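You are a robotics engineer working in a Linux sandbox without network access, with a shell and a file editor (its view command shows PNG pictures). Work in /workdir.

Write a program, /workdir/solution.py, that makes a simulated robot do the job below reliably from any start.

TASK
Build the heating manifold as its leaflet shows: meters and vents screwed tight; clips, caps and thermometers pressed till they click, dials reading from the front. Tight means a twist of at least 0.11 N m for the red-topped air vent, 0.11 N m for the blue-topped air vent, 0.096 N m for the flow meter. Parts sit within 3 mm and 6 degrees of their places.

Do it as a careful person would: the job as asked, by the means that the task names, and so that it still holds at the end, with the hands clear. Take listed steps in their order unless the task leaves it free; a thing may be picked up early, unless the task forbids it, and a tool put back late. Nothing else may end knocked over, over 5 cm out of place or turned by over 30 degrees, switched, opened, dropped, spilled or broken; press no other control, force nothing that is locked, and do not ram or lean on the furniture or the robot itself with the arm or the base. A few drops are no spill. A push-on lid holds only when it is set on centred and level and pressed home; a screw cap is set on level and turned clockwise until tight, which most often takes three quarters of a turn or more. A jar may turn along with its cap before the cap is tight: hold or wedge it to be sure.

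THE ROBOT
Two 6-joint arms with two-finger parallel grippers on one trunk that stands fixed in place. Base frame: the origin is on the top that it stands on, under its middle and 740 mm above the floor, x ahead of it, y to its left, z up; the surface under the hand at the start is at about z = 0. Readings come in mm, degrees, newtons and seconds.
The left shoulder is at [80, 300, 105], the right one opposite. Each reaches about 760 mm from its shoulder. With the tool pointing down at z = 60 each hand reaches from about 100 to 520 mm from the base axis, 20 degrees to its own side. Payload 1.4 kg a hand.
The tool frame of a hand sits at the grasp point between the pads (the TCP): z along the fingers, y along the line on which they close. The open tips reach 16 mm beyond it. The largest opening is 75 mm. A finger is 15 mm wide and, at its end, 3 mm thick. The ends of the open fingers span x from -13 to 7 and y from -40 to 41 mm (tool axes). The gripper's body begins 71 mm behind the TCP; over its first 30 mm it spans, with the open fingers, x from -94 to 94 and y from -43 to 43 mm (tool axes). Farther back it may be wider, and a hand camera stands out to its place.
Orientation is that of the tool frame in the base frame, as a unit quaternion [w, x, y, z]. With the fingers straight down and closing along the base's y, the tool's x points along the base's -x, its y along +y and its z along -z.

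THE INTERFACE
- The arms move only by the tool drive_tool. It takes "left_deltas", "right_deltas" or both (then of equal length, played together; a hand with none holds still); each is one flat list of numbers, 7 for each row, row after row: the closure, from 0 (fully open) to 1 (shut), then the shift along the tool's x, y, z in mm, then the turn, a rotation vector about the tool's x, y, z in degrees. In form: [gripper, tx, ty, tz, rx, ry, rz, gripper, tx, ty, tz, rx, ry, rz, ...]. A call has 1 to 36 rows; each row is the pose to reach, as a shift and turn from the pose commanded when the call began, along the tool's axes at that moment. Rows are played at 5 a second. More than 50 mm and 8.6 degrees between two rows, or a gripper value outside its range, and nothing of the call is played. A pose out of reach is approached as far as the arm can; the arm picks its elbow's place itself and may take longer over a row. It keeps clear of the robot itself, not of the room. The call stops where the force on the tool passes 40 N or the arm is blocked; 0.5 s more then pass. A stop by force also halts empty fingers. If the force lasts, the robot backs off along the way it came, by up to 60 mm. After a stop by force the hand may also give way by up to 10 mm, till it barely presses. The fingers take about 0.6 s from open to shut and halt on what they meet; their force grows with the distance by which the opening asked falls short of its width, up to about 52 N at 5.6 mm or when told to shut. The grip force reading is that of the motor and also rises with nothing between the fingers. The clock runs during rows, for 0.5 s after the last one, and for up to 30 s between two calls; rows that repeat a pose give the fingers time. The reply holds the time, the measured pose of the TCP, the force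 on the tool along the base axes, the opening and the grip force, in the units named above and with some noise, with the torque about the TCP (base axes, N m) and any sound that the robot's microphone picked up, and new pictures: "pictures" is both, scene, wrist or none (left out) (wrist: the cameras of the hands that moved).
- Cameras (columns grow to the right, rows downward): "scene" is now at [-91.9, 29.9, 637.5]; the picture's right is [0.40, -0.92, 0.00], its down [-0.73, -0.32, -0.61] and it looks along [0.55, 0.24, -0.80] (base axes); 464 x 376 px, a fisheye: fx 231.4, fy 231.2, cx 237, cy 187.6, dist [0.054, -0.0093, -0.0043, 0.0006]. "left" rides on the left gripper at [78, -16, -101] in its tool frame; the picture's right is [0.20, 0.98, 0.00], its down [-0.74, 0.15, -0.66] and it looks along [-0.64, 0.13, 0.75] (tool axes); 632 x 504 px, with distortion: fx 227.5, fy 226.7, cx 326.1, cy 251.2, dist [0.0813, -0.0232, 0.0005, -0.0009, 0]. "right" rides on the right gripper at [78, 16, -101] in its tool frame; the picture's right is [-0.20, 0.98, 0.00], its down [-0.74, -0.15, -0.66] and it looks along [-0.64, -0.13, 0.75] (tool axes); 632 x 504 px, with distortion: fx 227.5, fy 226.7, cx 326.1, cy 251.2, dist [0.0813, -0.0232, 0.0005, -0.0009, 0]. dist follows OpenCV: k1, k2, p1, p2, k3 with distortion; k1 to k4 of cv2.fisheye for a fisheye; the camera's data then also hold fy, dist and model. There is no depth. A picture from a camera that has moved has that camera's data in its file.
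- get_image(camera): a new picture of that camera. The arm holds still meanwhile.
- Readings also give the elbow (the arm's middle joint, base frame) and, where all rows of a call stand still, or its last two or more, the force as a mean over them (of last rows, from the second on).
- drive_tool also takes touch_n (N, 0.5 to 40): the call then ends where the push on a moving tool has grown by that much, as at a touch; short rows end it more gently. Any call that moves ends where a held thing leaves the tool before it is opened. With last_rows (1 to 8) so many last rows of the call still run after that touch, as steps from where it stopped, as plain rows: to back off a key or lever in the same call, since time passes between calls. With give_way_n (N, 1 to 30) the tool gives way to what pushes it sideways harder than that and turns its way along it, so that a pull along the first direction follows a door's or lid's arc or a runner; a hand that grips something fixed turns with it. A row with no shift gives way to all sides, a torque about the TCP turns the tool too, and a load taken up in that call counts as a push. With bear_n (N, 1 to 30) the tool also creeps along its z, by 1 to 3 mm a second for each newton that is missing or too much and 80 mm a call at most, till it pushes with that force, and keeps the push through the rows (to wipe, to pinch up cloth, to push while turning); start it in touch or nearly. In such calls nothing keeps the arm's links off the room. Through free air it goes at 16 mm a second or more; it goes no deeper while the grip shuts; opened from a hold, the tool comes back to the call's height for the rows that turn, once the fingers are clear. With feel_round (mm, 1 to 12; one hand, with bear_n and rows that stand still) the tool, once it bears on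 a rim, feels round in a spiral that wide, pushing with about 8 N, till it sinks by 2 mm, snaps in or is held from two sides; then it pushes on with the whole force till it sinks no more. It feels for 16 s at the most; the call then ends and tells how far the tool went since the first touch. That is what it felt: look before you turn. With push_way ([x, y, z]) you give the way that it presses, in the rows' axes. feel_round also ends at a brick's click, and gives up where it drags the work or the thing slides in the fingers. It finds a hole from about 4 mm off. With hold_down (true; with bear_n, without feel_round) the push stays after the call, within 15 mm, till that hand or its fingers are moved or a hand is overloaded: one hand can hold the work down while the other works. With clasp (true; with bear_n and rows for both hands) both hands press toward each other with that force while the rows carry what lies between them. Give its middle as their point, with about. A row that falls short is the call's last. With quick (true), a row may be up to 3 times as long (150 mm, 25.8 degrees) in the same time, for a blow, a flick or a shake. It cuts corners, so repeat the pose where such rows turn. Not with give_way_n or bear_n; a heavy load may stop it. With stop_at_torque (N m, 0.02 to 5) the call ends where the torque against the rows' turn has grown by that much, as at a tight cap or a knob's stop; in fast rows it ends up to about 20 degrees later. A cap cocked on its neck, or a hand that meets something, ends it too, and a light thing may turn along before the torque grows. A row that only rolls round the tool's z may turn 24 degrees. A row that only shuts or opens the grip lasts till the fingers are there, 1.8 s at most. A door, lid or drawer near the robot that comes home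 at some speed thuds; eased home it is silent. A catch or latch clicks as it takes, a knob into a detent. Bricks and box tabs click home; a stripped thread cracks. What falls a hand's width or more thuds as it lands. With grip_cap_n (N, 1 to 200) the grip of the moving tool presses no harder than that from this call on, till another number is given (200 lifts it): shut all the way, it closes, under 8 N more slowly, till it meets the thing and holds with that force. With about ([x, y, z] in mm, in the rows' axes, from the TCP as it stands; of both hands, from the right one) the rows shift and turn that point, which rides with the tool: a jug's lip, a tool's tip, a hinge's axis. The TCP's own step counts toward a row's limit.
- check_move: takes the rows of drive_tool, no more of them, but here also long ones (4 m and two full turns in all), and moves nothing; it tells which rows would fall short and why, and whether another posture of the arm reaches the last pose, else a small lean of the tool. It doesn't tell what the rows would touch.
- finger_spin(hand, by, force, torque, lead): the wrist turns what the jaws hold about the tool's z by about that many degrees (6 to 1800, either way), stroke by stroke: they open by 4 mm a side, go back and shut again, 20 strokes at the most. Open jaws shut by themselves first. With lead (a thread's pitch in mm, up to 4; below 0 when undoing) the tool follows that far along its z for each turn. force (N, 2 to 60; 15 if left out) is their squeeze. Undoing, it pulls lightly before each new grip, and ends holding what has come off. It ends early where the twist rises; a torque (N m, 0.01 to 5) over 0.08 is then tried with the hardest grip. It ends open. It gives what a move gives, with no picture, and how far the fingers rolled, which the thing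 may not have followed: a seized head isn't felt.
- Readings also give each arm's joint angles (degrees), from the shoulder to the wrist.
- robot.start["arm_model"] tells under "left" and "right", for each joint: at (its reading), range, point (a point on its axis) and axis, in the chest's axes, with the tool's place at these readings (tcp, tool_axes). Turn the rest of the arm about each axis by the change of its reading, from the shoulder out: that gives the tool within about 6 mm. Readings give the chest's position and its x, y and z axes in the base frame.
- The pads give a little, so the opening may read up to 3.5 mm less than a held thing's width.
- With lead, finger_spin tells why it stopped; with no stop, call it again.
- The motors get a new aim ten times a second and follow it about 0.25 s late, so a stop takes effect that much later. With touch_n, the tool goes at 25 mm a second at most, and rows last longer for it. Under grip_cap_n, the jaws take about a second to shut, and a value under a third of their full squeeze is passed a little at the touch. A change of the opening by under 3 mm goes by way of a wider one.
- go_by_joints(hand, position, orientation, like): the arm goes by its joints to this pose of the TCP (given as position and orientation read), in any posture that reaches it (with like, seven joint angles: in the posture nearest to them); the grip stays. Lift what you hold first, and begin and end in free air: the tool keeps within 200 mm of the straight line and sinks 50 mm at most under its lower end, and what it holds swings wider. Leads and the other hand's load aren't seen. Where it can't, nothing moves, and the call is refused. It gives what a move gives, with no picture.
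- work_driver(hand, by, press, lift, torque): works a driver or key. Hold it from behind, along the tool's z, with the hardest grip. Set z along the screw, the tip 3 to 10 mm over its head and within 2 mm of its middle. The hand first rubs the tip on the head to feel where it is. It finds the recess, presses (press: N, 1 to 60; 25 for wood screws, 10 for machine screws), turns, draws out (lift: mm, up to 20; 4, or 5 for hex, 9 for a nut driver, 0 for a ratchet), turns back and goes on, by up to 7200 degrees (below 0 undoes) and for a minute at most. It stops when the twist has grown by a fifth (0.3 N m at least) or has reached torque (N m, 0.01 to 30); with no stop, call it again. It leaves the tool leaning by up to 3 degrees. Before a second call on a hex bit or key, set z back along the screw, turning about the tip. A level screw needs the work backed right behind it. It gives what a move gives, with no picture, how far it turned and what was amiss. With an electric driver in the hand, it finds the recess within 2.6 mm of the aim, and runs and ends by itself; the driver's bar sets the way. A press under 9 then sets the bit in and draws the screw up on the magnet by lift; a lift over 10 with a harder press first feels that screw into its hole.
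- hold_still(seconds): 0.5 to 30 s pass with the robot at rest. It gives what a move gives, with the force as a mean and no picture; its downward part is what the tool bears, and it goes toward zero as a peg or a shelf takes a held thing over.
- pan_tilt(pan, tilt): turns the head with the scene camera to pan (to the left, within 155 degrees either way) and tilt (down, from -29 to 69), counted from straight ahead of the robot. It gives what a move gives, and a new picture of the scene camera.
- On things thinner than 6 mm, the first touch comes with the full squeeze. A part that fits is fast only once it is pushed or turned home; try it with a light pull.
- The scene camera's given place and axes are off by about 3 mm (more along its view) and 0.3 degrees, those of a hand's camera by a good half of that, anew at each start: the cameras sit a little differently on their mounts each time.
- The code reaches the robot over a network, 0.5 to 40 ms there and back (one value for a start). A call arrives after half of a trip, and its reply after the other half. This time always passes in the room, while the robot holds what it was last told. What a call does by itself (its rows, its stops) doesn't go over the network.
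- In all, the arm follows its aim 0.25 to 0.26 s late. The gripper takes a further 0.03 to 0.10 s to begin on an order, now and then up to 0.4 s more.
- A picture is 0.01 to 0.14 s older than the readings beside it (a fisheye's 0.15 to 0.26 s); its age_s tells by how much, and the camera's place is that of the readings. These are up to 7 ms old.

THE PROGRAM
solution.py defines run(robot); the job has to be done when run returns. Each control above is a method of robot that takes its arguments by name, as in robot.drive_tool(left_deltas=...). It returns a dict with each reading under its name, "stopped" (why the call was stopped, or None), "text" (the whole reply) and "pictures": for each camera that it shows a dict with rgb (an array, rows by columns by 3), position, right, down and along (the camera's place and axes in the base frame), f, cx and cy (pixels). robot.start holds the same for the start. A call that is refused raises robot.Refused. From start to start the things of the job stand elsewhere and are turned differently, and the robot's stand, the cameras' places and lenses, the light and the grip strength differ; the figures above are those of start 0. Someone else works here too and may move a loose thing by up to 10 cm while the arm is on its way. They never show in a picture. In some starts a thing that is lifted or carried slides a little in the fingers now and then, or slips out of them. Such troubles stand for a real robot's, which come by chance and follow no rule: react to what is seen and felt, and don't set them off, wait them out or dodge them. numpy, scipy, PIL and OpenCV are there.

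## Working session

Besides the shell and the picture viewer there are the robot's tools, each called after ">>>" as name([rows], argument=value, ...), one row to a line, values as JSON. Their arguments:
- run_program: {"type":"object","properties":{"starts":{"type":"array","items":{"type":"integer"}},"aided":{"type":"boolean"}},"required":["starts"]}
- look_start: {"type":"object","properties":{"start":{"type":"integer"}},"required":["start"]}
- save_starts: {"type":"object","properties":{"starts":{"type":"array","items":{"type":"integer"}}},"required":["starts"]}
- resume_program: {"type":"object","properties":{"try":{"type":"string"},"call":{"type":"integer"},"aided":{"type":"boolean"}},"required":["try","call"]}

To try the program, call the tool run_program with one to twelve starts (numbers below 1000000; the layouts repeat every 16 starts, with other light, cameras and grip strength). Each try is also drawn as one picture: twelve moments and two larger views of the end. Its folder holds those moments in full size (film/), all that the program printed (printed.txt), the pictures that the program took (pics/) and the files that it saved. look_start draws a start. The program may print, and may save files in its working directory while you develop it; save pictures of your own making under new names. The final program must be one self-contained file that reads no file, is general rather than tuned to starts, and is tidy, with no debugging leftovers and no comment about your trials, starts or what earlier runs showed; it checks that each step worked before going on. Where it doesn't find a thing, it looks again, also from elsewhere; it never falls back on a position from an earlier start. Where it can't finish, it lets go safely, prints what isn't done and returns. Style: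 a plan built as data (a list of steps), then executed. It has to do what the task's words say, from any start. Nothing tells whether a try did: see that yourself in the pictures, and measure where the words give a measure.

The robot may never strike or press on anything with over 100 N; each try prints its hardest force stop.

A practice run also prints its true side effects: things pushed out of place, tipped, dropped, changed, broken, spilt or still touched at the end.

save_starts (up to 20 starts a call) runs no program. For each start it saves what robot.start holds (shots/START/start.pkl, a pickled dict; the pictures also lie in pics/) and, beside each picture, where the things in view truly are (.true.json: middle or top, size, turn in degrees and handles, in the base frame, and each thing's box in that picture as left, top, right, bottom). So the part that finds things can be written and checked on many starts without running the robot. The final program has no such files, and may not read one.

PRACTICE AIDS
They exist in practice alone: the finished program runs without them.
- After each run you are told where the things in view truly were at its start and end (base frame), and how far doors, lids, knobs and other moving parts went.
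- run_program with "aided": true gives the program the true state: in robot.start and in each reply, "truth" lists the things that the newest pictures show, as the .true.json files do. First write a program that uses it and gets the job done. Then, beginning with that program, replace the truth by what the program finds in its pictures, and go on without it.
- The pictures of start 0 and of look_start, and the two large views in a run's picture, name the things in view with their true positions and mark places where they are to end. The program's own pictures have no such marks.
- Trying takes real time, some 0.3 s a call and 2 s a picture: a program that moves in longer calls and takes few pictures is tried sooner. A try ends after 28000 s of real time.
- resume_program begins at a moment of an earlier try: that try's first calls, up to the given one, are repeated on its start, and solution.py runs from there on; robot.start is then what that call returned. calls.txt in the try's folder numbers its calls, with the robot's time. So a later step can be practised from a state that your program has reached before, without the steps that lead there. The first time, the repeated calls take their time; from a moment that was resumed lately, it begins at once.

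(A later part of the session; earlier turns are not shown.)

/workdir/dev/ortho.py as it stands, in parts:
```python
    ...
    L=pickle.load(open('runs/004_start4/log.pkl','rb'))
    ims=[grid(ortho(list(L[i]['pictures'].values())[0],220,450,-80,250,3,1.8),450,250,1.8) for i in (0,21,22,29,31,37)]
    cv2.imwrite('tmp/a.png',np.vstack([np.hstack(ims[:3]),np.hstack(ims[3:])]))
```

View /workdir/tmp/a.png

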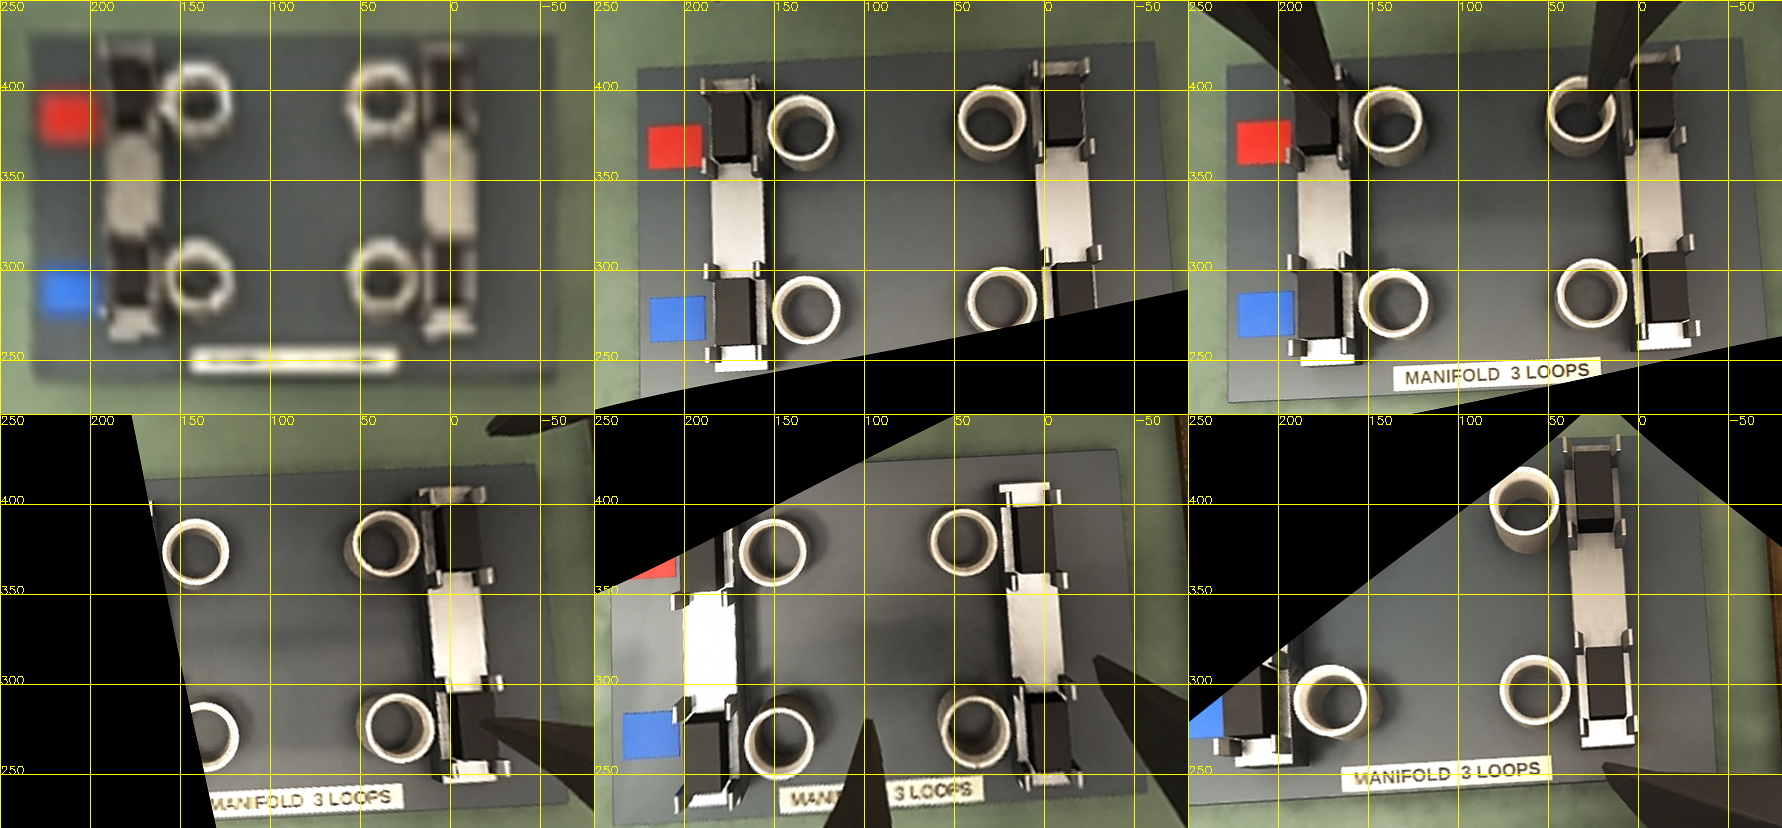

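View /workdir/tmp/b.png

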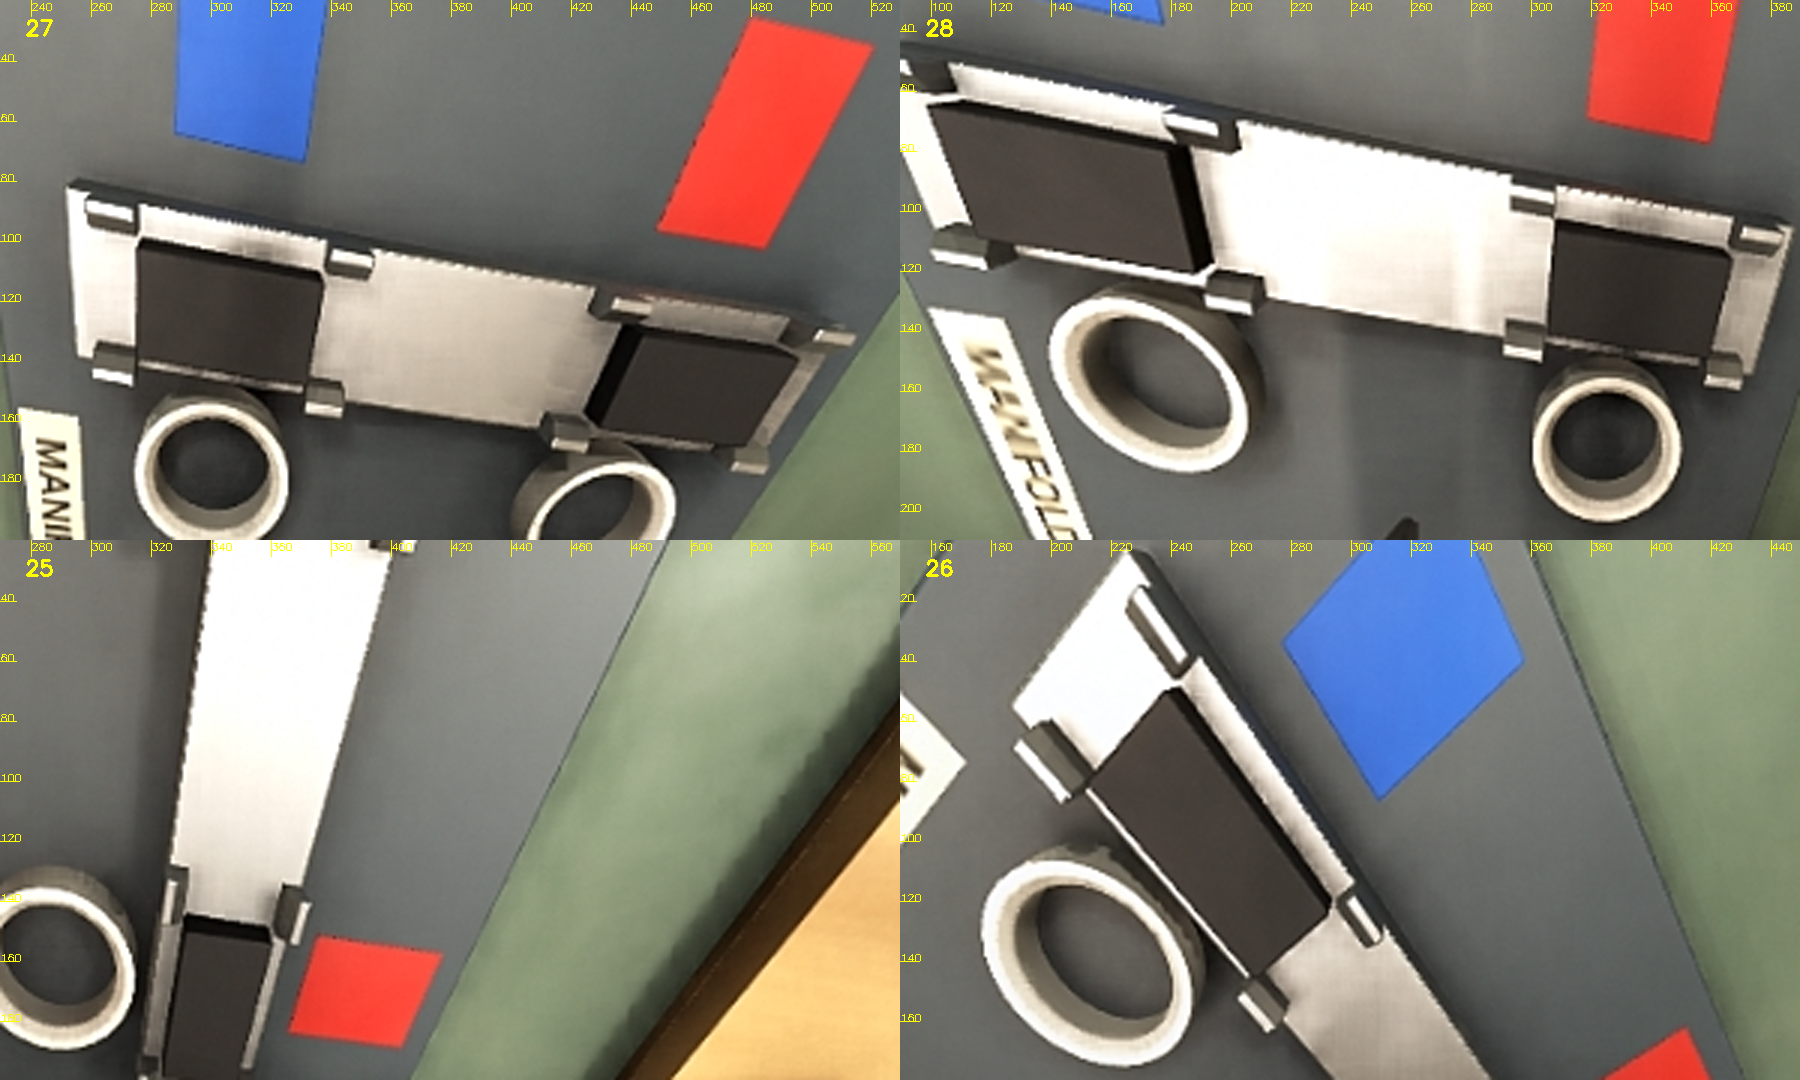

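```bash
cd /workdir && mkdir -p src && cat > src/10_geometry.py <<'E'
import itertools

import cv2
import numpy as np
from scipy.spatial import ConvexHull
from scipy.spatial.transform import Rotation

# ---------------------------------------------------------------------------
# Geometry: lengths in mm, angles in degrees, poses as 4 x 4 matrices
# ---------------------------------------------------------------------------

RAD = np.pi / 180
EX, EY, EZ = np.eye(3)
DOWN = np.diag([-1.0, 1.0, -1.0])


def rot(vector):
    return cv2.Rodrigues(np.asarray(vector, float) * RAD)[0]


def rotvec(matrix):
    return Rotation.from_matrix(matrix).as_rotvec() / RAD


def pose(place=(0, 0, 0), axes=np.eye(3)):
    out = np.eye(4)
    out[:3, :3], out[:3, 3] = axes, place
    return out


def inv(frame):
    return pose(-frame[:3, :3].T @ frame[:3, 3], frame[:3, :3].T)


def apply(frame, points):
    return np.asarray(points, float) @ frame[:3, :3].T + frame[:3, 3]


def moved(frame, twist):
    """The frame shifted, and turned about its own origin, along the outer axes."""
    turn = rot(twist[3:]) if len(twist) > 3 else np.eye(3)
    return pose(frame[:3, 3] + twist[:3], turn @ frame[:3, :3])


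def twist_to(start, end):
    return np.r_[end[:3, 3] - start[:3, 3], rotvec(end[:3, :3] @ start[:3, :3].T)]


def norm(vector):
    return np.linalg.norm(vector, axis=-1)


def unit(vector):
    return vector / np.maximum(norm(vector), 1e-9)[..., None]


def heading(vector):
    return np.arctan2(vector[1], vector[0]) / RAD


def wrap(angle, period=360):
    return (angle + period / 2) % period - period / 2


def angle_between(a, b):
    return np.arctan2(norm(np.cross(a, b)), a @ b) / RAD


def swing(a, b):
    """The smallest rotation that takes direction a to direction b."""
    return rot(unit(np.cross(a, b) + 1e-8 * EX) * angle_between(a, b))


class Picture:
    """A camera picture with its lens model."""

    def __init__(self, data):
        self.rgb = data["rgb"]
        self.size = np.array(self.rgb.shape[1::-1])
        self.focal = np.array([data["f"], data["fy"]])
        self.centre = np.array([data["cx"], data["cy"]])
        self.dist = np.array(data["dist"], float)
        self.fisheye = data["model"] == "fisheye"
        axes = np.array([data["right"], data["down"], data["along"]]).T
        self.given = pose(data["position"], Rotation.from_matrix(axes).as_matrix())
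        self.pose = self.given
        self.smooth = cv2.GaussianBlur(self.rgb.astype(np.float32), (0, 0), 0.6)

    def project(self, points):
        local = (np.asarray(points, float) - self.pose[:3, 3]) @ self.pose[:3, :3]
        d = self.dist
        if self.fisheye:
            r = norm(local[..., :2]) + 1e-9
            t = np.arctan2(r, local[..., 2])
            flat = local[..., :2] * (t * np.polyval([*d[::-1], 1], t * t) / r)[..., None]
        else:
            flat = local[..., :2] / np.maximum(local[..., 2:], 1e-3)
            r2 = (flat ** 2).sum(-1, keepdims=True)
            skew = d[[3, 2]]
            radial = np.polyval([d[4], d[1], d[0], 1], np.minimum(r2, 3.2))
            flat = flat * (radial + 2 * (flat @ skew)[..., None]) + r2 * skew
        return flat * self.focal + self.centre

    def rays(self, pixels):
        pixels = np.asarray(pixels, float).reshape(-1, 1, 2)
        lens = np.eye(3)
        lens[[0, 1], [0, 1]], lens[:2, 2] = self.focal, self.centre
        if self.fisheye:
            flat = cv2.fisheye.undistortPoints(pixels, lens, self.dist)
        else:
            flat = cv2.undistortPointsIter(pixels, lens, self.dist, None, None, (1, 12, 0))
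        flat = flat.reshape(-1, 2)
        return unit(np.c_[flat, np.ones(len(flat))]) @ self.pose[:3, :3].T

    def on_level(self, pixels, z):
        rays = self.rays(pixels)
        return self.pose[:3, 3] + rays * ((z - self.pose[2, 3]) / rays[:, 2:])

    def inside(self, pixels, margin=3):
        return ((pixels > margin) & (pixels < self.size - 1 - margin)).all(-1)

    def colours(self, pixels):
        grid = pixels.astype(np.float32).reshape(len(pixels), -1, 2)
        out = cv2.remap(self.smooth, grid, None, cv2.INTER_LINEAR, borderMode=cv2.BORDER_REPLICATE)
        return out.reshape(pixels.shape[:-1] + (3,))
E
cat > src/20_shapes.py <<'E'


# ---------------------------------------------------------------------------
# Shapes: convex solids and solids of revolution, their edges, and ray casting
# ---------------------------------------------------------------------------

TABLE, SLATE, WHITE, RED, BLUE, BLACK, WOOD, BARK, BRASS, STEEL, HAND = range(11)
COLOURS = np.array([[105, 130, 105], [75, 80, 85], [225, 225, 220], [200, 40, 35], [35, 80, 190],
                    [35, 35, 35], [215, 165, 105], [85, 60, 30], [140, 115, 55], [160, 160, 160],
                    [35, 35, 35]], float)


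class Hull:
    """A convex solid."""

    def __init__(self, points, material, spacing=2.5):
        points = np.asarray(points, float)
        hull = ConvexHull(points)
        self.planes = hull.equations[np.unique(hull.equations.round(4), axis=0, return_index=True)[1]]
        self.material = material
        self.centre = (points.min(0) + points.max(0)) / 2
        self.radius = norm(points - self.centre).max()
        edges = {}
        for i, others in enumerate(hull.neighbors):
            for j in others[others > i]:
                if hull.equations[i, :3] @ hull.equations[j, :3] < 0.9995:
                    edges[tuple(np.intersect1d(hull.simplices[i], hull.simplices[j]))] = i, j
        rows = [np.zeros((0, 12))]
        for (a, b), (i, j) in sorted(edges.items()):
            along = points[b] - points[a]
            count = int(norm(along) / spacing - 0.0137)
            for k in range(count):
                rows.append(np.r_[points[a] + along * (k + 1) / (count + 1), unit(along) * spacing,
                                  hull.equations[i, :3], hull.equations[j, :3]][None])
        self.samples = np.vstack(rows)

    def edges(self, eye):
        """Points and steps along the edges, and which of them may show from the eye."""
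        points, steps, first, second = np.split(self.samples, 4, axis=1)
        front = [((eye - points) * normal).sum(1) > 0 for normal in (first, second)]
        sharp = (first * second).sum(1) < 0.6
        return points, steps, (front[0] != front[1]) | (front[0] & sharp)

    def cast(self, eye, rays):
        slope = rays @ self.planes[:, :3].T
        depth = -(self.planes[:, :3] @ eye + self.planes[:, 3]) / np.where(slope == 0, 1e-12, slope)
        enter = np.where(slope < 0, depth, -np.inf).max(1)
        leave = np.where(slope >= 0, depth, np.inf).min(1)
        return np.where((enter < leave) & (enter > 0), enter, np.inf), self.material


class Lathe:
    """A solid of revolution, from a profile of (radius, height, material of the stretch that follows)."""

    def __init__(self, profile, place=(0, 0, 0), axis=EZ):
        self.r, self.h, material = np.array(profile, float).T
        self.material = material[:-1].astype(int)
        self.frame = pose(place, swing(EZ, np.asarray(axis, float)))
        self.centre = apply(self.frame, EZ * (self.h.min() + self.h.max()) / 2)
        self.radius = np.hypot(self.r.max(), np.ptp(self.h) / 2)
        rims = []
        for r, h in zip(self.r, self.h):
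            count = 4 * int(np.sqrt(r) * 2.13)
            for a in np.arange(count) * 2 * np.pi / max(count, 1):
                c, s = r * np.cos(a), r * np.sin(a)
                rims.append([c, s, h, -s * 2 * np.pi / count, c * 2 * np.pi / count, 0])
        self.rims = np.array(rims)
        flanks = []
        for i, rise in enumerate(np.diff(self.h)):
            count = int(rise / 1.83)
            for k in range(count):
                t, slope = (k + 0.5) / count, (self.r[i + 1] - self.r[i]) / rise
                flanks += [[self.r[i] + slope * rise * t, self.h[i] + rise * t, slope, rise / count, side]
                           for side in (-1, 1)]
        self.flanks = np.array(flanks).reshape(-1, 5)

    def edges(self, eye):
        eye = apply(inv(self.frame), eye)
        r, h, slope, step, side = self.flanks.T
        cosine = (r + slope * (eye[2] - h)) / max(norm(eye[:2]), 1e-6)
        a = np.arctan2(eye[1], eye[0]) + side * np.arccos(np.clip(cosine, -1, 1))
        c, s = np.cos(a), np.sin(a)
        points = np.vstack([self.rims[:, :3], np.c_[r * c, r * s, h]])
        steps = np.vstack([self.rims[:, 3:], np.c_[slope * c, slope * s, np.ones(len(r))] * step[:, None]])
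        shown = np.r_[np.ones(len(self.rims), bool), abs(cosine) < 1]
        return apply(self.frame, points), steps @ self.frame[:3, :3].T, shown

    def cast(self, eye, rays):
        eye, rays = apply(inv(self.frame), eye), rays @ self.frame[:3, :3]
        rise = np.diff(self.h)
        rise = np.where(abs(rise) < 0.01, 0.01, rise)
        slope = np.diff(self.r) / rise
        r0, dr = self.r[:-1] + slope * (eye[2] - self.h[:-1]), slope * rays[:, 2:]
        a = (rays[:, :2] ** 2).sum(1)[:, None] - dr ** 2
        b = (rays[:, :2] @ eye[:2])[:, None] - r0 * dr
        square = b * b - a * (eye[:2] @ eye[:2] - r0 ** 2)
        best = np.full(a.shape, np.inf)
        for sign in (-1, 1):
            depth = (sign * np.sqrt(abs(square)) - b) / np.where(a == 0, 1e-12, a)
            t = (eye[2] + depth * rays[:, 2:] - self.h[:-1]) / rise
            best = np.where((square >= 0) & (t >= 0) & (t <= 1) & (depth > 0), np.minimum(best, depth), best)
        return best.min(1), self.material[best.argmin(1)]


def box(xs, ys, zs, material, spacing=2.5):
    return Hull(list(itertools.product(xs, ys, zs)), material, spacing)


def beam(xs, half, z, fillet, material):
    """A square beam along x with rounded long edges."""
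    corners = [(a * (half - fillet + fillet * np.cos(t)), z + b * (half - fillet + fillet * np.sin(t)))
               for a in (-1, 1) for b in (-1, 1) for t in np.linspace(0, np.pi / 2, 4)]
    return Hull([(x, *corner) for x in xs for corner in corners], material, 3.5)


class Body:
    """A shape (a list of solids) at a pose."""

    def __init__(self, shape, frame, held=False):
        self.shape, self.pose, self.held = shape, frame, held

    def edges(self, eye):
        eye = apply(inv(self.pose), eye)
        points, steps, shown = map(np.concatenate, zip(*[solid.edges(eye) for solid in self.shape]))
        return apply(self.pose, points), steps @ self.pose[:3, :3].T, shown


def cast(bodies, eye, rays):
    """Depth, material and index of the body that each ray meets first; the table is the background."""
    depth = np.full(len(rays), np.inf)
    material, index = np.full(len(rays), TABLE), np.full(len(rays), -1)
    for i, body in enumerate(bodies):
        origin, local = apply(inv(body.pose), eye), rays @ body.pose[:3, :3]
        for solid in body.shape:
            way = solid.centre - origin
            near = np.flatnonzero(way @ way - (local @ way) ** 2 < solid.radius ** 2 + 1)
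            if len(near):
                found, stuff = solid.cast(origin, local[near])
                closer = found < depth[near]
                near = near[closer]
                depth[near], index[near] = found[closer], i
                material[near] = np.broadcast_to(stuff, closer.shape)[closer]
    return depth, material, index
E
cat > src/40_fit.py <<'E'


# ---------------------------------------------------------------------------
# Fitting shapes to the edges in a picture
# ---------------------------------------------------------------------------

OPPONENT = np.array([[1, 1, 1], [3, -3, 0], [1.7, 1.7, -3.4]]) / 3


class Edges:
    """The visible edge points of some bodies in a picture, with the picture's edges found near them."""

    def __init__(self, picture, measured, others):
        eye = picture.pose[:3, 3]
        bodies = list(measured) + list(others)
        found = [body.edges(eye) for body in measured]
        points, steps, shown = map(np.concatenate, zip(*found))
        owner = np.concatenate([np.full(len(f[0]), i) for i, f in enumerate(found)])
        pixels = picture.project(points)
        along = (picture.project(points + steps * 0.01) - pixels) * 100
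        keep = np.flatnonzero(shown & picture.inside(pixels, 4) & (norm(along) > 0.4))
        reach = norm(points[keep] - eye)
        keep = keep[cast(bodies, eye, unit(points[keep] - eye))[0] > reach - 0.6]
        normals = unit(along[keep])[:, ::-1] * [1, -1]
        sides = np.zeros((2, 0), int)
        if len(keep):
            beside = np.vstack([pixels[keep] - 1.3 * normals, pixels[keep] + 1.3 * normals])
            sides = cast(bodies, eye, picture.rays(beside))[1].reshape(2, -1)
        useful = (sides[0] != sides[1]) | np.isin(sides[0], (BRASS, STEEL))
        keep, self.normals, self.sides = keep[useful], normals[useful], sides[:, useful]
        self.picture, self.index = picture, keep
        self.points, self.pixels, self.owner = points[keep], pixels[keep], owner[keep]
        self.weights = np.minimum(norm(along[keep]) / 4, 1) * np.where(self.sides[0] == self.sides[1], 0.5, 1)
        self.slopes = np.stack([((picture.project(self.points + 0.01 * axis) - self.pixels)
                                 * self.normals).sum(1) * 100 for axis in np.eye(3)], 1)

    def jacobian(self, origin):
        """Pixels across each edge for each mm and degree of a motion about the origin."""
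        return np.c_[self.slopes, np.cross(self.points - origin, self.slopes) * RAD]

    def search(self, reach, count):
        """Finds the strongest fitting edges within reach pixels across each point."""
        offsets = np.arange(-reach - 2, reach + 3.0)
        line = self.pixels[:, None] + offsets[:, None] * self.normals[:, None]
        along = self.normals[:, None, ::-1] * [1, -1]
        colour = sum(self.picture.colours(line + k * along) for k in (-1, 0, 1)) / 3 @ OPPONENT.T
        change = colour[:, 2:] - colour[:, :-2]
        expected = (COLOURS[self.sides[1]] - COLOURS[self.sides[0]]) @ OPPONENT.T
        shiny = np.isin(self.sides, (BRASS, STEEL)).any(0) & ~np.isin(self.sides, (BLACK, HAND)).any(0)
        expected[:, 0] *= np.where(shiny, 0, 1)
        size = norm(change)
        agree = (change * unit(expected)[:, None]).sum(-1) / (size + 1e-6)
        agree = np.where(shiny[:, None], np.clip(0.8 + 2 * agree * (norm(expected) > 25)[:, None], 0, 1),
                         np.clip(2.5 * agree - 0.5, 0, 1))
        contrast = size / (colour[:, 1:-1, 0] + 40)
        strength = agree * contrast ** 2 / (contrast ** 2 + 0.12 ** 2) * self.picture.inside(line[:, 1:-1], 1)
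        low, mid, high = size[:, :-2], size[:, 1:-1], size[:, 2:]
        strength = np.where((mid >= low) & (mid > high), strength[:, 1:-1], 0)
        places = offsets[2:-2] + 0.5 * (high - low) / np.maximum(2 * mid - low - high, 1e-6)
        order = np.argsort(-strength, axis=1)[:, :count]
        self.strengths = np.take_along_axis(strength, order, 1)
        self.places = np.where(self.strengths > 0, np.take_along_axis(places, order, 1), 1e3)

    def match(self, shifts, blur):
        """For the points shifted so far: how well each meets an edge, and where that edge lies."""
        near = self.strengths * np.exp(-0.5 * ((self.places - shifts[..., None]) / blur) ** 2)
        total = near.sum(-1)
        return total, (near * self.places).sum(-1) / (total + 1e-12)

    def score(self, shifts, blur):
        near = self.strengths * np.exp(-0.5 * ((self.places - shifts[..., None]) / blur) ** 2)
        return np.log1p(near.max(-1) / 0.25) @ self.weights

    def normal_equations(self, jacobian, shifts, blur):
        total, places = self.match(shifts, blur)
        weights = self.weights * total / (total + 0.2) / (1.5 * blur) ** 2
        return (jacobian.T * weights) @ jacobian, jacobian.T @ (weights * places)


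def best_alignment(edges, jacobian, offset, wide):
    """The step in the unknowns (of unit prior spread, now at offset) that lays the points on the edges."""
    size = len(offset)
    starts = [np.zeros(size)]
    if wide > 2:
        random = np.random.default_rng(0)
        mean, root = -offset, np.eye(size)
        for blur in np.geomspace(max(wide / 3, 1.5), 1.5, 4):
            draws = mean + random.standard_normal((300, size)) @ root.T
            merit = edges.score((draws @ jacobian.T).astype(np.float32), blur) - ((draws + offset) ** 2).sum(1)
            best = draws[np.argsort(-merit)[:24]]
            starts += list(best[:2])
            mean = best[:8].mean(0)
            root = np.linalg.cholesky(np.cov(best.T).reshape(size, size) + 1e-4 * np.eye(size))
    results = []
    for step in starts:
        for blur in (2.0, 1.6, 1.3, 1.0, 1.0, 0.8, 0.8, 0.7, 0.7)[0 if wide > 1 else 3:]:
            lhs, rhs = edges.normal_equations(jacobian, jacobian @ step, blur)
            step = np.linalg.solve(lhs + np.eye(size), rhs - offset)
        results.append((edges.score(jacobian @ step, 0.9) - ((step + offset) ** 2).sum(), step, lhs))
    return max(results, key=lambda result: result[0])[1:]


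def fit(picture, measured, others=(), camera_spread=None, spreads=(), rounds=3):
    """Moves the camera and the first measured bodies so that the bodies' edges meet those of the picture.

    A spread is a 6 x n matrix whose columns are the one-sigma twists that are allowed. Held bodies ride
    with the camera. Returns the unknowns, the information gained on them and each body's edge support.
    """
    camera_spread = np.zeros((6, 0)) if camera_spread is None else camera_spread
    bounds = np.cumsum([0, camera_spread.shape[1]] + [spread.shape[1] for spread in spreads])
    state, gained = np.zeros(bounds[-1]), np.zeros((bounds[-1],) * 2)
    support = np.zeros((len(measured), 2))
    riders = [body for body in [*measured, *others] if body.held]
    for turn in range(rounds):
        edges = Edges(picture, measured, others)
        if len(edges.points) < 8:
            break
        fixed = np.array([not body.held for body in measured])[edges.owner]
        blocks = [-edges.jacobian(picture.pose[:3, 3]) @ camera_spread * fixed[:, None]]
        blocks += [edges.jacobian(measured[i].pose[:3, 3]) @ spread * (edges.owner == i)[:, None]
                   for i, spread in enumerate(spreads)]
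        jacobian = np.hstack(blocks)
        wide = np.percentile(norm(jacobian), 80) if turn == 0 else norm(last_shifts[None])[0]
        edges.search(int(np.clip(2.5 * wide + 3, 4, 45)), 3 if wide < 2 else 7)
        step, gained = best_alignment(edges, jacobian, state, wide if turn == 0 else min(wide, 2))
        state = state + step
        last_shifts = jacobian @ step / np.sqrt(len(jacobian))
        camera = moved(picture.pose, camera_spread @ step[:bounds[1]])
        for i, spread in enumerate(spreads):
            measured[i].pose = moved(measured[i].pose, spread @ step[bounds[i + 1]:bounds[i + 2]])
        for body in riders:
            body.pose = camera @ inv(picture.pose) @ body.pose
        picture.pose = camera
        met = np.minimum(edges.match(jacobian @ step, 1.0)[0], 1) * edges.weights
        support = np.stack([np.bincount(edges.owner, w, len(measured)) for w in (met, edges.weights)], 1)
        if norm(last_shifts) < 0.5:
            break
    return state, gained, support[:, 0] / (support[:, 1] + 1e-6), support[:, 1]
E
cat > dev/lib.py <<'E'
import glob,pickle,sys,time,json,os
for _f in sorted(glob.glob('/workdir/src/*.py')):
    exec(compile(open(_f).read(),_f,'exec'))
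np.set_printoptions(suppress=True,precision=2,linewidth=170)
def pic_of(r):
    return Picture(list(r['pictures'].values())[0])
def overlay(pic,bodies,others=(),sc=2,crop=None,allpts=False,flip=False):
    im=cv2.resize(pic.rgb[:,:,::-1].copy(),None,fx=sc,fy=sc,interpolation=cv2.INTER_CUBIC)
    if bodies:
        e=Edges(pic,bodies,others)
        if len(e.points):
            e.search(3,2);t,_=e.match(np.zeros(len(e.points)),0.8)
            for p,n,ok in zip(e.pixels,e.normals,t>0.3):
                a=(p+.5)*sc-.5;d=n[::-1]*[1,-1]*(1.0 if sc<3 else 2)
                cv2.line(im,tuple(((a-d)*16).astype(int)),tuple(((a+d)*16).astype(int)),(0,255,0) if ok else (255,0,255),1,cv2.LINE_AA,4)
    if crop is not None:
        x0,y0,x1,y1=[int(v*sc) for v in crop]
        im=cv2.copyMakeBorder(im,600,600,600,600,0)[y0+600:y1+600,x0+600:x1+600]
    return im[::-1,::-1].copy() if flip else im.copy()
def sheet(ims,cols,out='/workdir/tmp/a.png',labels=None):
    h=max(i.shape[0] for i in ims);w=max(i.shape[1] for i in ims)
    ims=[np.pad(i,((0,h-i.shape[0]),(0,w-i.shape[1]),(0,0))) for i in ims]
    for i,l in zip(ims,labels or []): cv2.putText(i,str(l),(4,16),0,0.5,(0,255,255),1,cv2.LINE_AA)
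    while len(ims)%cols: ims.append(ims[0]*0)
    cv2.imwrite(out,np.vstack([np.hstack(ims[i:i+cols]) for i in range(0,len(ims),cols)]))
E
cat > dev/plate0.py <<'E'
from lib import *
G=dict(px=95,py=145,pz=4,rx=48,ry=50,ro=17,ri=14.5,rz=22,bx=74,by=84,bw=13,bz=20,padx=16,pady=9,padz=25,qx=12,qy0=111,qy1=141,lx0=-92,lx1=-78,ly=57)
def plate_shape(g):
    s=[box((-g['px'],g['px']),(-g['py'],g['py']),(0,g['pz']),SLATE,5)]
    for sx,m in ((1,RED),(-1,BLUE)):
        x=sx*g['rx']
        s.append(box((x-g['qx'],x+g['qx']),(g['qy0'],g['qy1']),(g['pz'],g['pz']+.2),m))
        for sy in (1,-1):
            s.append(Lathe([(g['ro'],g['pz'],WHITE),(g['ro'],g['rz'],WHITE),(g['ri'],g['rz'],WHITE),(g['ri'],g['pz'],WHITE)],(x,sy*g['ry'],0)))
            s.append(box((x-g['padx'],x+g['padx']),(sy*g['by']-g['pady'],sy*g['by']+g['pady']),(g['bz'],g['padz']),BLACK))
    for sy in (1,-1):
        s.append(box((-g['bx'],g['bx']),(sy*g['by']-g['bw'],sy*g['by']+g['bw']),(g['pz'],g['bz']),STEEL,3.5))
    s.append(box((g['lx0'],g['lx1']),(-g['ly'],g['ly']),(g['pz'],g['pz']+.2),WHITE))
    return s
if __name__=='__main__':
    L=pickle.load(open('runs/004_start4/log.pkl','rb'))
    pl=Body(plate_shape(G),pose((335,85,0)))
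    ims=[];lab=[]
    for i in (20,21,22,23,24,25,26,27,28,29,31,37):
        p=pic_of(L[i]);t=time.time()
        r=fit(p,[pl],camera_spread=np.diag([5,5,5,2.5,2.5,2.5]))
        r=fit(p,[pl],camera_spread=np.diag([3,3,3,1,1,1]))
        print(i,twist_to(p.given,p.pose),r[2],r[3],round(time.time()-t,2))
        ims.append(overlay(p,[pl],sc=1,crop=(0,0,632,300)));lab.append(i)
    sheet(ims,3,labels=lab)
E
python3 dev/plate0.py
```

```text
20 [-4.45  4.52 -6.94  1.19 -2.91 -2.62] [0.54] [780.72] 0.26
21 [-5.84  4.36 -7.46  0.88 -3.31 -2.47] [0.52] [731.88] 0.25
22 [-3.75  4.48 -6.45  0.55 -2.79 -2.47] [0.46] [897.61] 0.29
23 [-1.6   3.36 -5.91  0.97 -1.92 -2.64] [0.49] [547.8] 0.17
24 [-4.63  4.72 -5.44  0.6  -2.72 -2.91] [0.5] [999.01] 0.29
25 [-2.07  3.48 -4.53  1.12 -1.56 -2.71] [0.49] [475.69] 0.13
26 [-1.72  1.   -6.24  0.93 -3.73 -2.18] [0.36] [900.77] 0.25
27 [-0.43 -4.53 -2.85 -0.02 -3.89 -2.33] [0.42] [829.87] 0.25
28 [ 0.96 -4.76 -2.74  0.18 -3.34 -2.81] [0.42] [844.45] 0.25
29 [ 0.92 -2.07 -3.49 -0.56 -3.28 -2.72] [0.54] [568.77] 0.18
31 [ -9.55 -12.25   6.18  -0.41  -4.12  -3.12] [0.42] [847.17] 0.24
37 [-6.57 -9.21 -4.21 -2.07 -0.64 -3.46] [0.55] [809.14] 0.22
```

View /workdir/tmp/a.png

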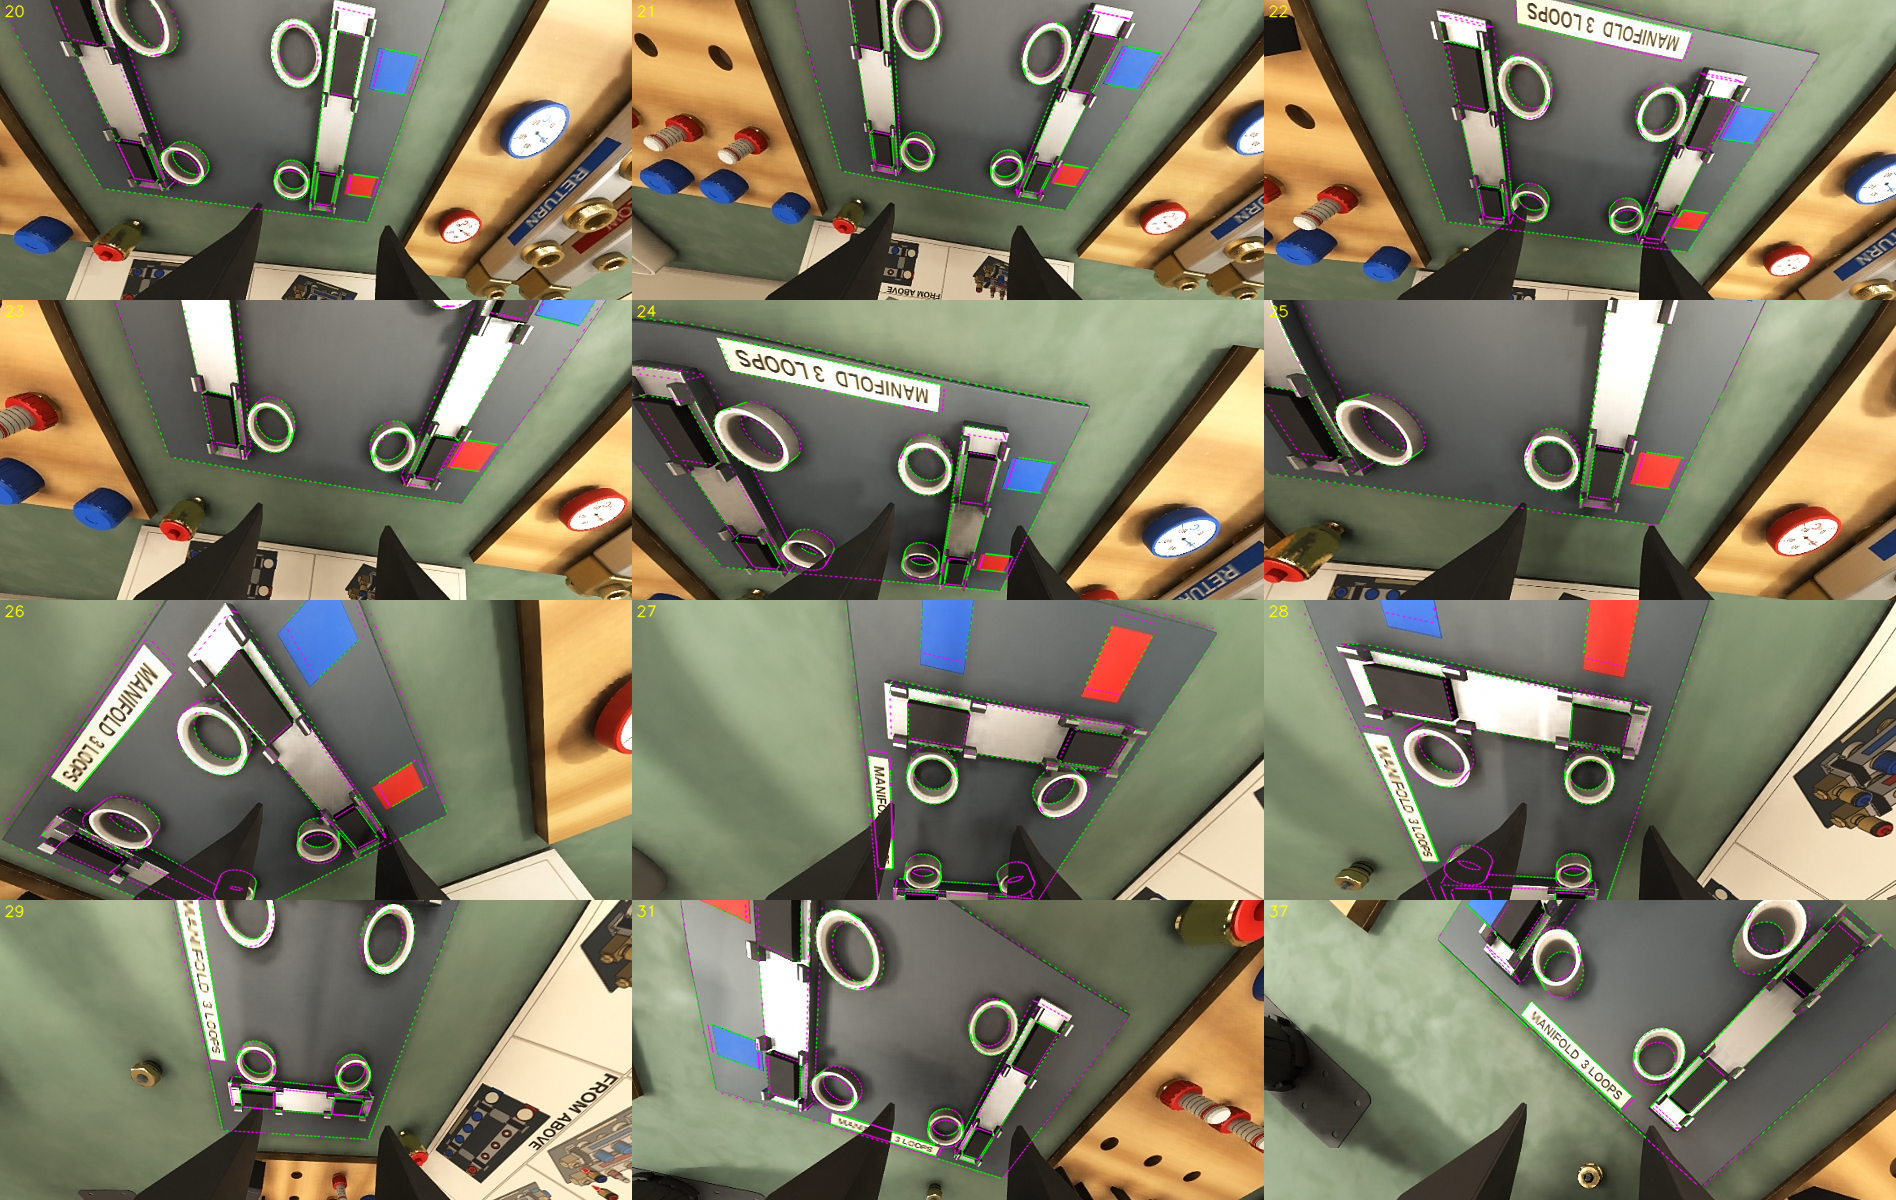

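```bash
cd /workdir && cat > dev/ba.py <<'E'
from lib import *
def ba(build,G,pics,free,blurs=(3,2.5,2,1.5,1.2,1,0.8,0.7,0.7),cam_sd=(5,5,5,2,2,2),sd=None,lens=False,others=lambda p:[],verbose=True,anchor=True):
    """build(g)->bodies. refine G[free] and camera poses"""
    G=dict(G);G0=dict(G);n=len(free);nl=6 if lens else 0;sd=sd or {}
    P0=[p.pose for p in pics]
    for blur in blurs:
        B=build(G);dB=[build({**G,k:G[k]+1e-3}) for k in free]
        H=np.zeros((n+nl,n+nl));b=np.zeros(n+nl);keep=[];sup=0;tot=0;rs=[]
        for p,p0 in zip(pics,P0):
            e=Edges(p,B,others(p))
            if len(e.points)<8: keep.append(None);continue
            e.search(int(blur*2.5+2),3);eye=p.pose[:3,3]
            cols=[]
            for Bk in dB:
                allp=np.concatenate([x.edges(eye)[0] for x in Bk])
                d=(allp[e.index]-e.points)*1e3 if len(allp)>e.index.max() else 0*e.points
                d[norm(d)>30]=0
                cols.append((d*e.slopes).sum(1))
            if lens:
                q=(e.pixels-p.centre);r2=((q/p.focal)**2).sum(1);N=e.normals
                cols+=[N[:,0]*q[:,0]/p.focal[0],N[:,1]*q[:,1]/p.focal[1],N[:,0],N[:,1],(N*q).sum(1)*r2*.01,(N*q).sum(1)*r2*r2*.01]
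            J=np.c_[np.array(cols).T.reshape(len(e.points),-1),-e.jacobian(eye)]
            A,r=e.normal_equations(J,np.zeros(len(J)),blur)
            m=n+nl;W=np.diag(1/np.array(cam_sd)**2)
            Ci=np.linalg.inv(A[m:,m:]+W);rc=r[m:]+(W@twist_to(p.pose,p0) if anchor else 0)
            H+=A[:m,:m]-A[:m,m:]@Ci@A[m:,:m];b+=r[:m]-A[:m,m:]@Ci@rc
            keep.append((Ci,rc,A[m:,:m]))
            t,pl=e.match(np.zeros(len(J)),1.0);sup+=(np.minimum(t,1)*e.weights).sum();tot+=e.weights.sum();rs+=list(pl[t>.4])
        w=np.array([1/sd.get(k,3)**2 for k in free]+[1/2**2]*nl)
        H+=np.diag(w);b[:n]+=w[:n]*np.array([G0[k]-G[k] for k in free])
        d=np.linalg.solve(H,b)*1.3 if n+nl else np.zeros(0)
        for k,x in zip(free,d): G[k]+=x
        for p,k in zip(pics,keep):
            if k is not None: p.pose=moved(p.pose,k[0]@(k[1]-k[2]@d))
            if lens:
                p.focal=p.focal+d[n:n+2];p.centre=p.centre+d[n+2:n+4];p.dist=p.dist+np.r_[d[n+4:n+6]*.01,np.zeros(len(p.dist)-2)]
    if verbose:
        s=np.sqrt(np.diag(np.linalg.inv(H))) if n+nl else []
        print('support %.2f rms %.2f'%(sup/tot,np.sqrt(np.mean(np.square(rs)))),' '.join('%s=%.2f%s'%(k,G[k],'?' if s[i]>.35 else '') for i,k in enumerate(free)))
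        if lens: print(pics[0].focal,pics[0].centre,list(pics[0].dist.round(4)))
    return G
E
cat > dev/plate1.py <<'E'
from ba import *
G=dict(px=95,px0=95,py=145,py0=145,pz=4,rx=48,ry=50,ro=17,ri=14.5,rb=13,rc=3,rz=22,bx=76,by=84,bw=13,bz=20,padx=16,pady=9,padz=25,qx=12,qy0=108,qy1=138,lx0=-92,lx1=-78,ly=56,t0=18,t1=27,ty=10,tz=30,tz2=28)
def plate_shape(g):
    s=[box((-g['px0'],g['px']),(-g['py0'],g['py']),(0,g['pz']),SLATE,5.1)]
    for sx,m in ((1,RED),(-1,BLUE)):
        x=sx*g['rx']
        s.append(box((x-g['qx'],x+g['qx']),(g['qy0'],g['qy1']),(g['pz'],g['pz']+.2),m))
        for sy in (1,-1):
            s.append(Lathe([(g['ro'],g['pz'],WHITE),(g['ro'],g['rz'],WHITE),(g['ri'],g['rz'],WHITE),(g['rb'],g['rz']-g['rc'],WHITE),(g['rb'],g['pz'],WHITE)],(x,sy*g['ry'],0)))
            s.append(box((x-g['padx'],x+g['padx']),(sy*g['by']-g['pady'],sy*g['by']+g['pady']),(g['bz'],g['padz']),BLACK))
            for a in (1,-1):
                for b in (1,-1):
                    s.append(box((x+a*g['t0'],x+a*g['t1']),(sy*g['by']+b*g['ty'],sy*g['by']+b*g['bw']),(g['bz'],g['tz']),STEEL,2))
    for sy in (1,-1):
        s.append(box((-g['bx'],g['bx']),(sy*g['by']-g['bw'],sy*g['by']+g['bw']),(g['pz'],g['bz']),STEEL,3.5))
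    s.append(box((g['lx0'],g['lx1']),(-g['ly'],g['ly']),(g['pz'],g['pz']+.2),WHITE))
    return s
build=lambda g:[Body(plate_shape(g),pose((335,85,0)))]
if __name__=='__main__':
    L=pickle.load(open('runs/004_start4/log.pkl','rb'))
    idx=list(range(20,39));pics=[pic_of(L[i]) for i in idx]
    for p in pics:
        fit(p,build(G),camera_spread=np.diag([5,5,5,2.5,2.5,2.5]));fit(p,build(G),camera_spread=np.diag([3,3,3,1,1,1]))
    free=[k for k in G if k not in('ry','tz2')]
    G=ba(build,G,pics,free,blurs=(3,3,2.5,2,1.5,1.2,1,.8,.7))
    G=ba(build,G,pics,free,blurs=(1,.8,.7,.7,.7))
    pickle.dump((G,{i:p.pose for i,p in zip(idx,pics)}),open('tmp/plate1.pkl','wb'))
    sheet([overlay(pics[i-20],build(G),sc=3,crop=c) for i,c in ((27,(230,20,530,200)),(28,(90,30,390,210)),(24,(300,70,600,250)),(26,(150,0,450,180)))],2)
    G=ba(build,G,pics,free,blurs=(1,.8,.7,.7,.7,.7),lens=True)
E
time python3 dev/plate1.py
```

```text
Traceback (most recent call last):
  File "/workdir/dev/plate1.py", line 21, in <module>
    idx=list(range(20,39));pics=[pic_of(L[i]) for i in idx]
                                 ~~~~~~^^^^^^
  File "/workdir/dev/lib.py", line 6, in pic_of
    return Picture(list(r['pictures'].values())[0])
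                   ~~~~~~~~~~~~~~~~~~~~~~~~~~~~^^^
IndexError: list index out of range

real	0m0.711s
user	0m0.501s
sys	0m0.243s
```

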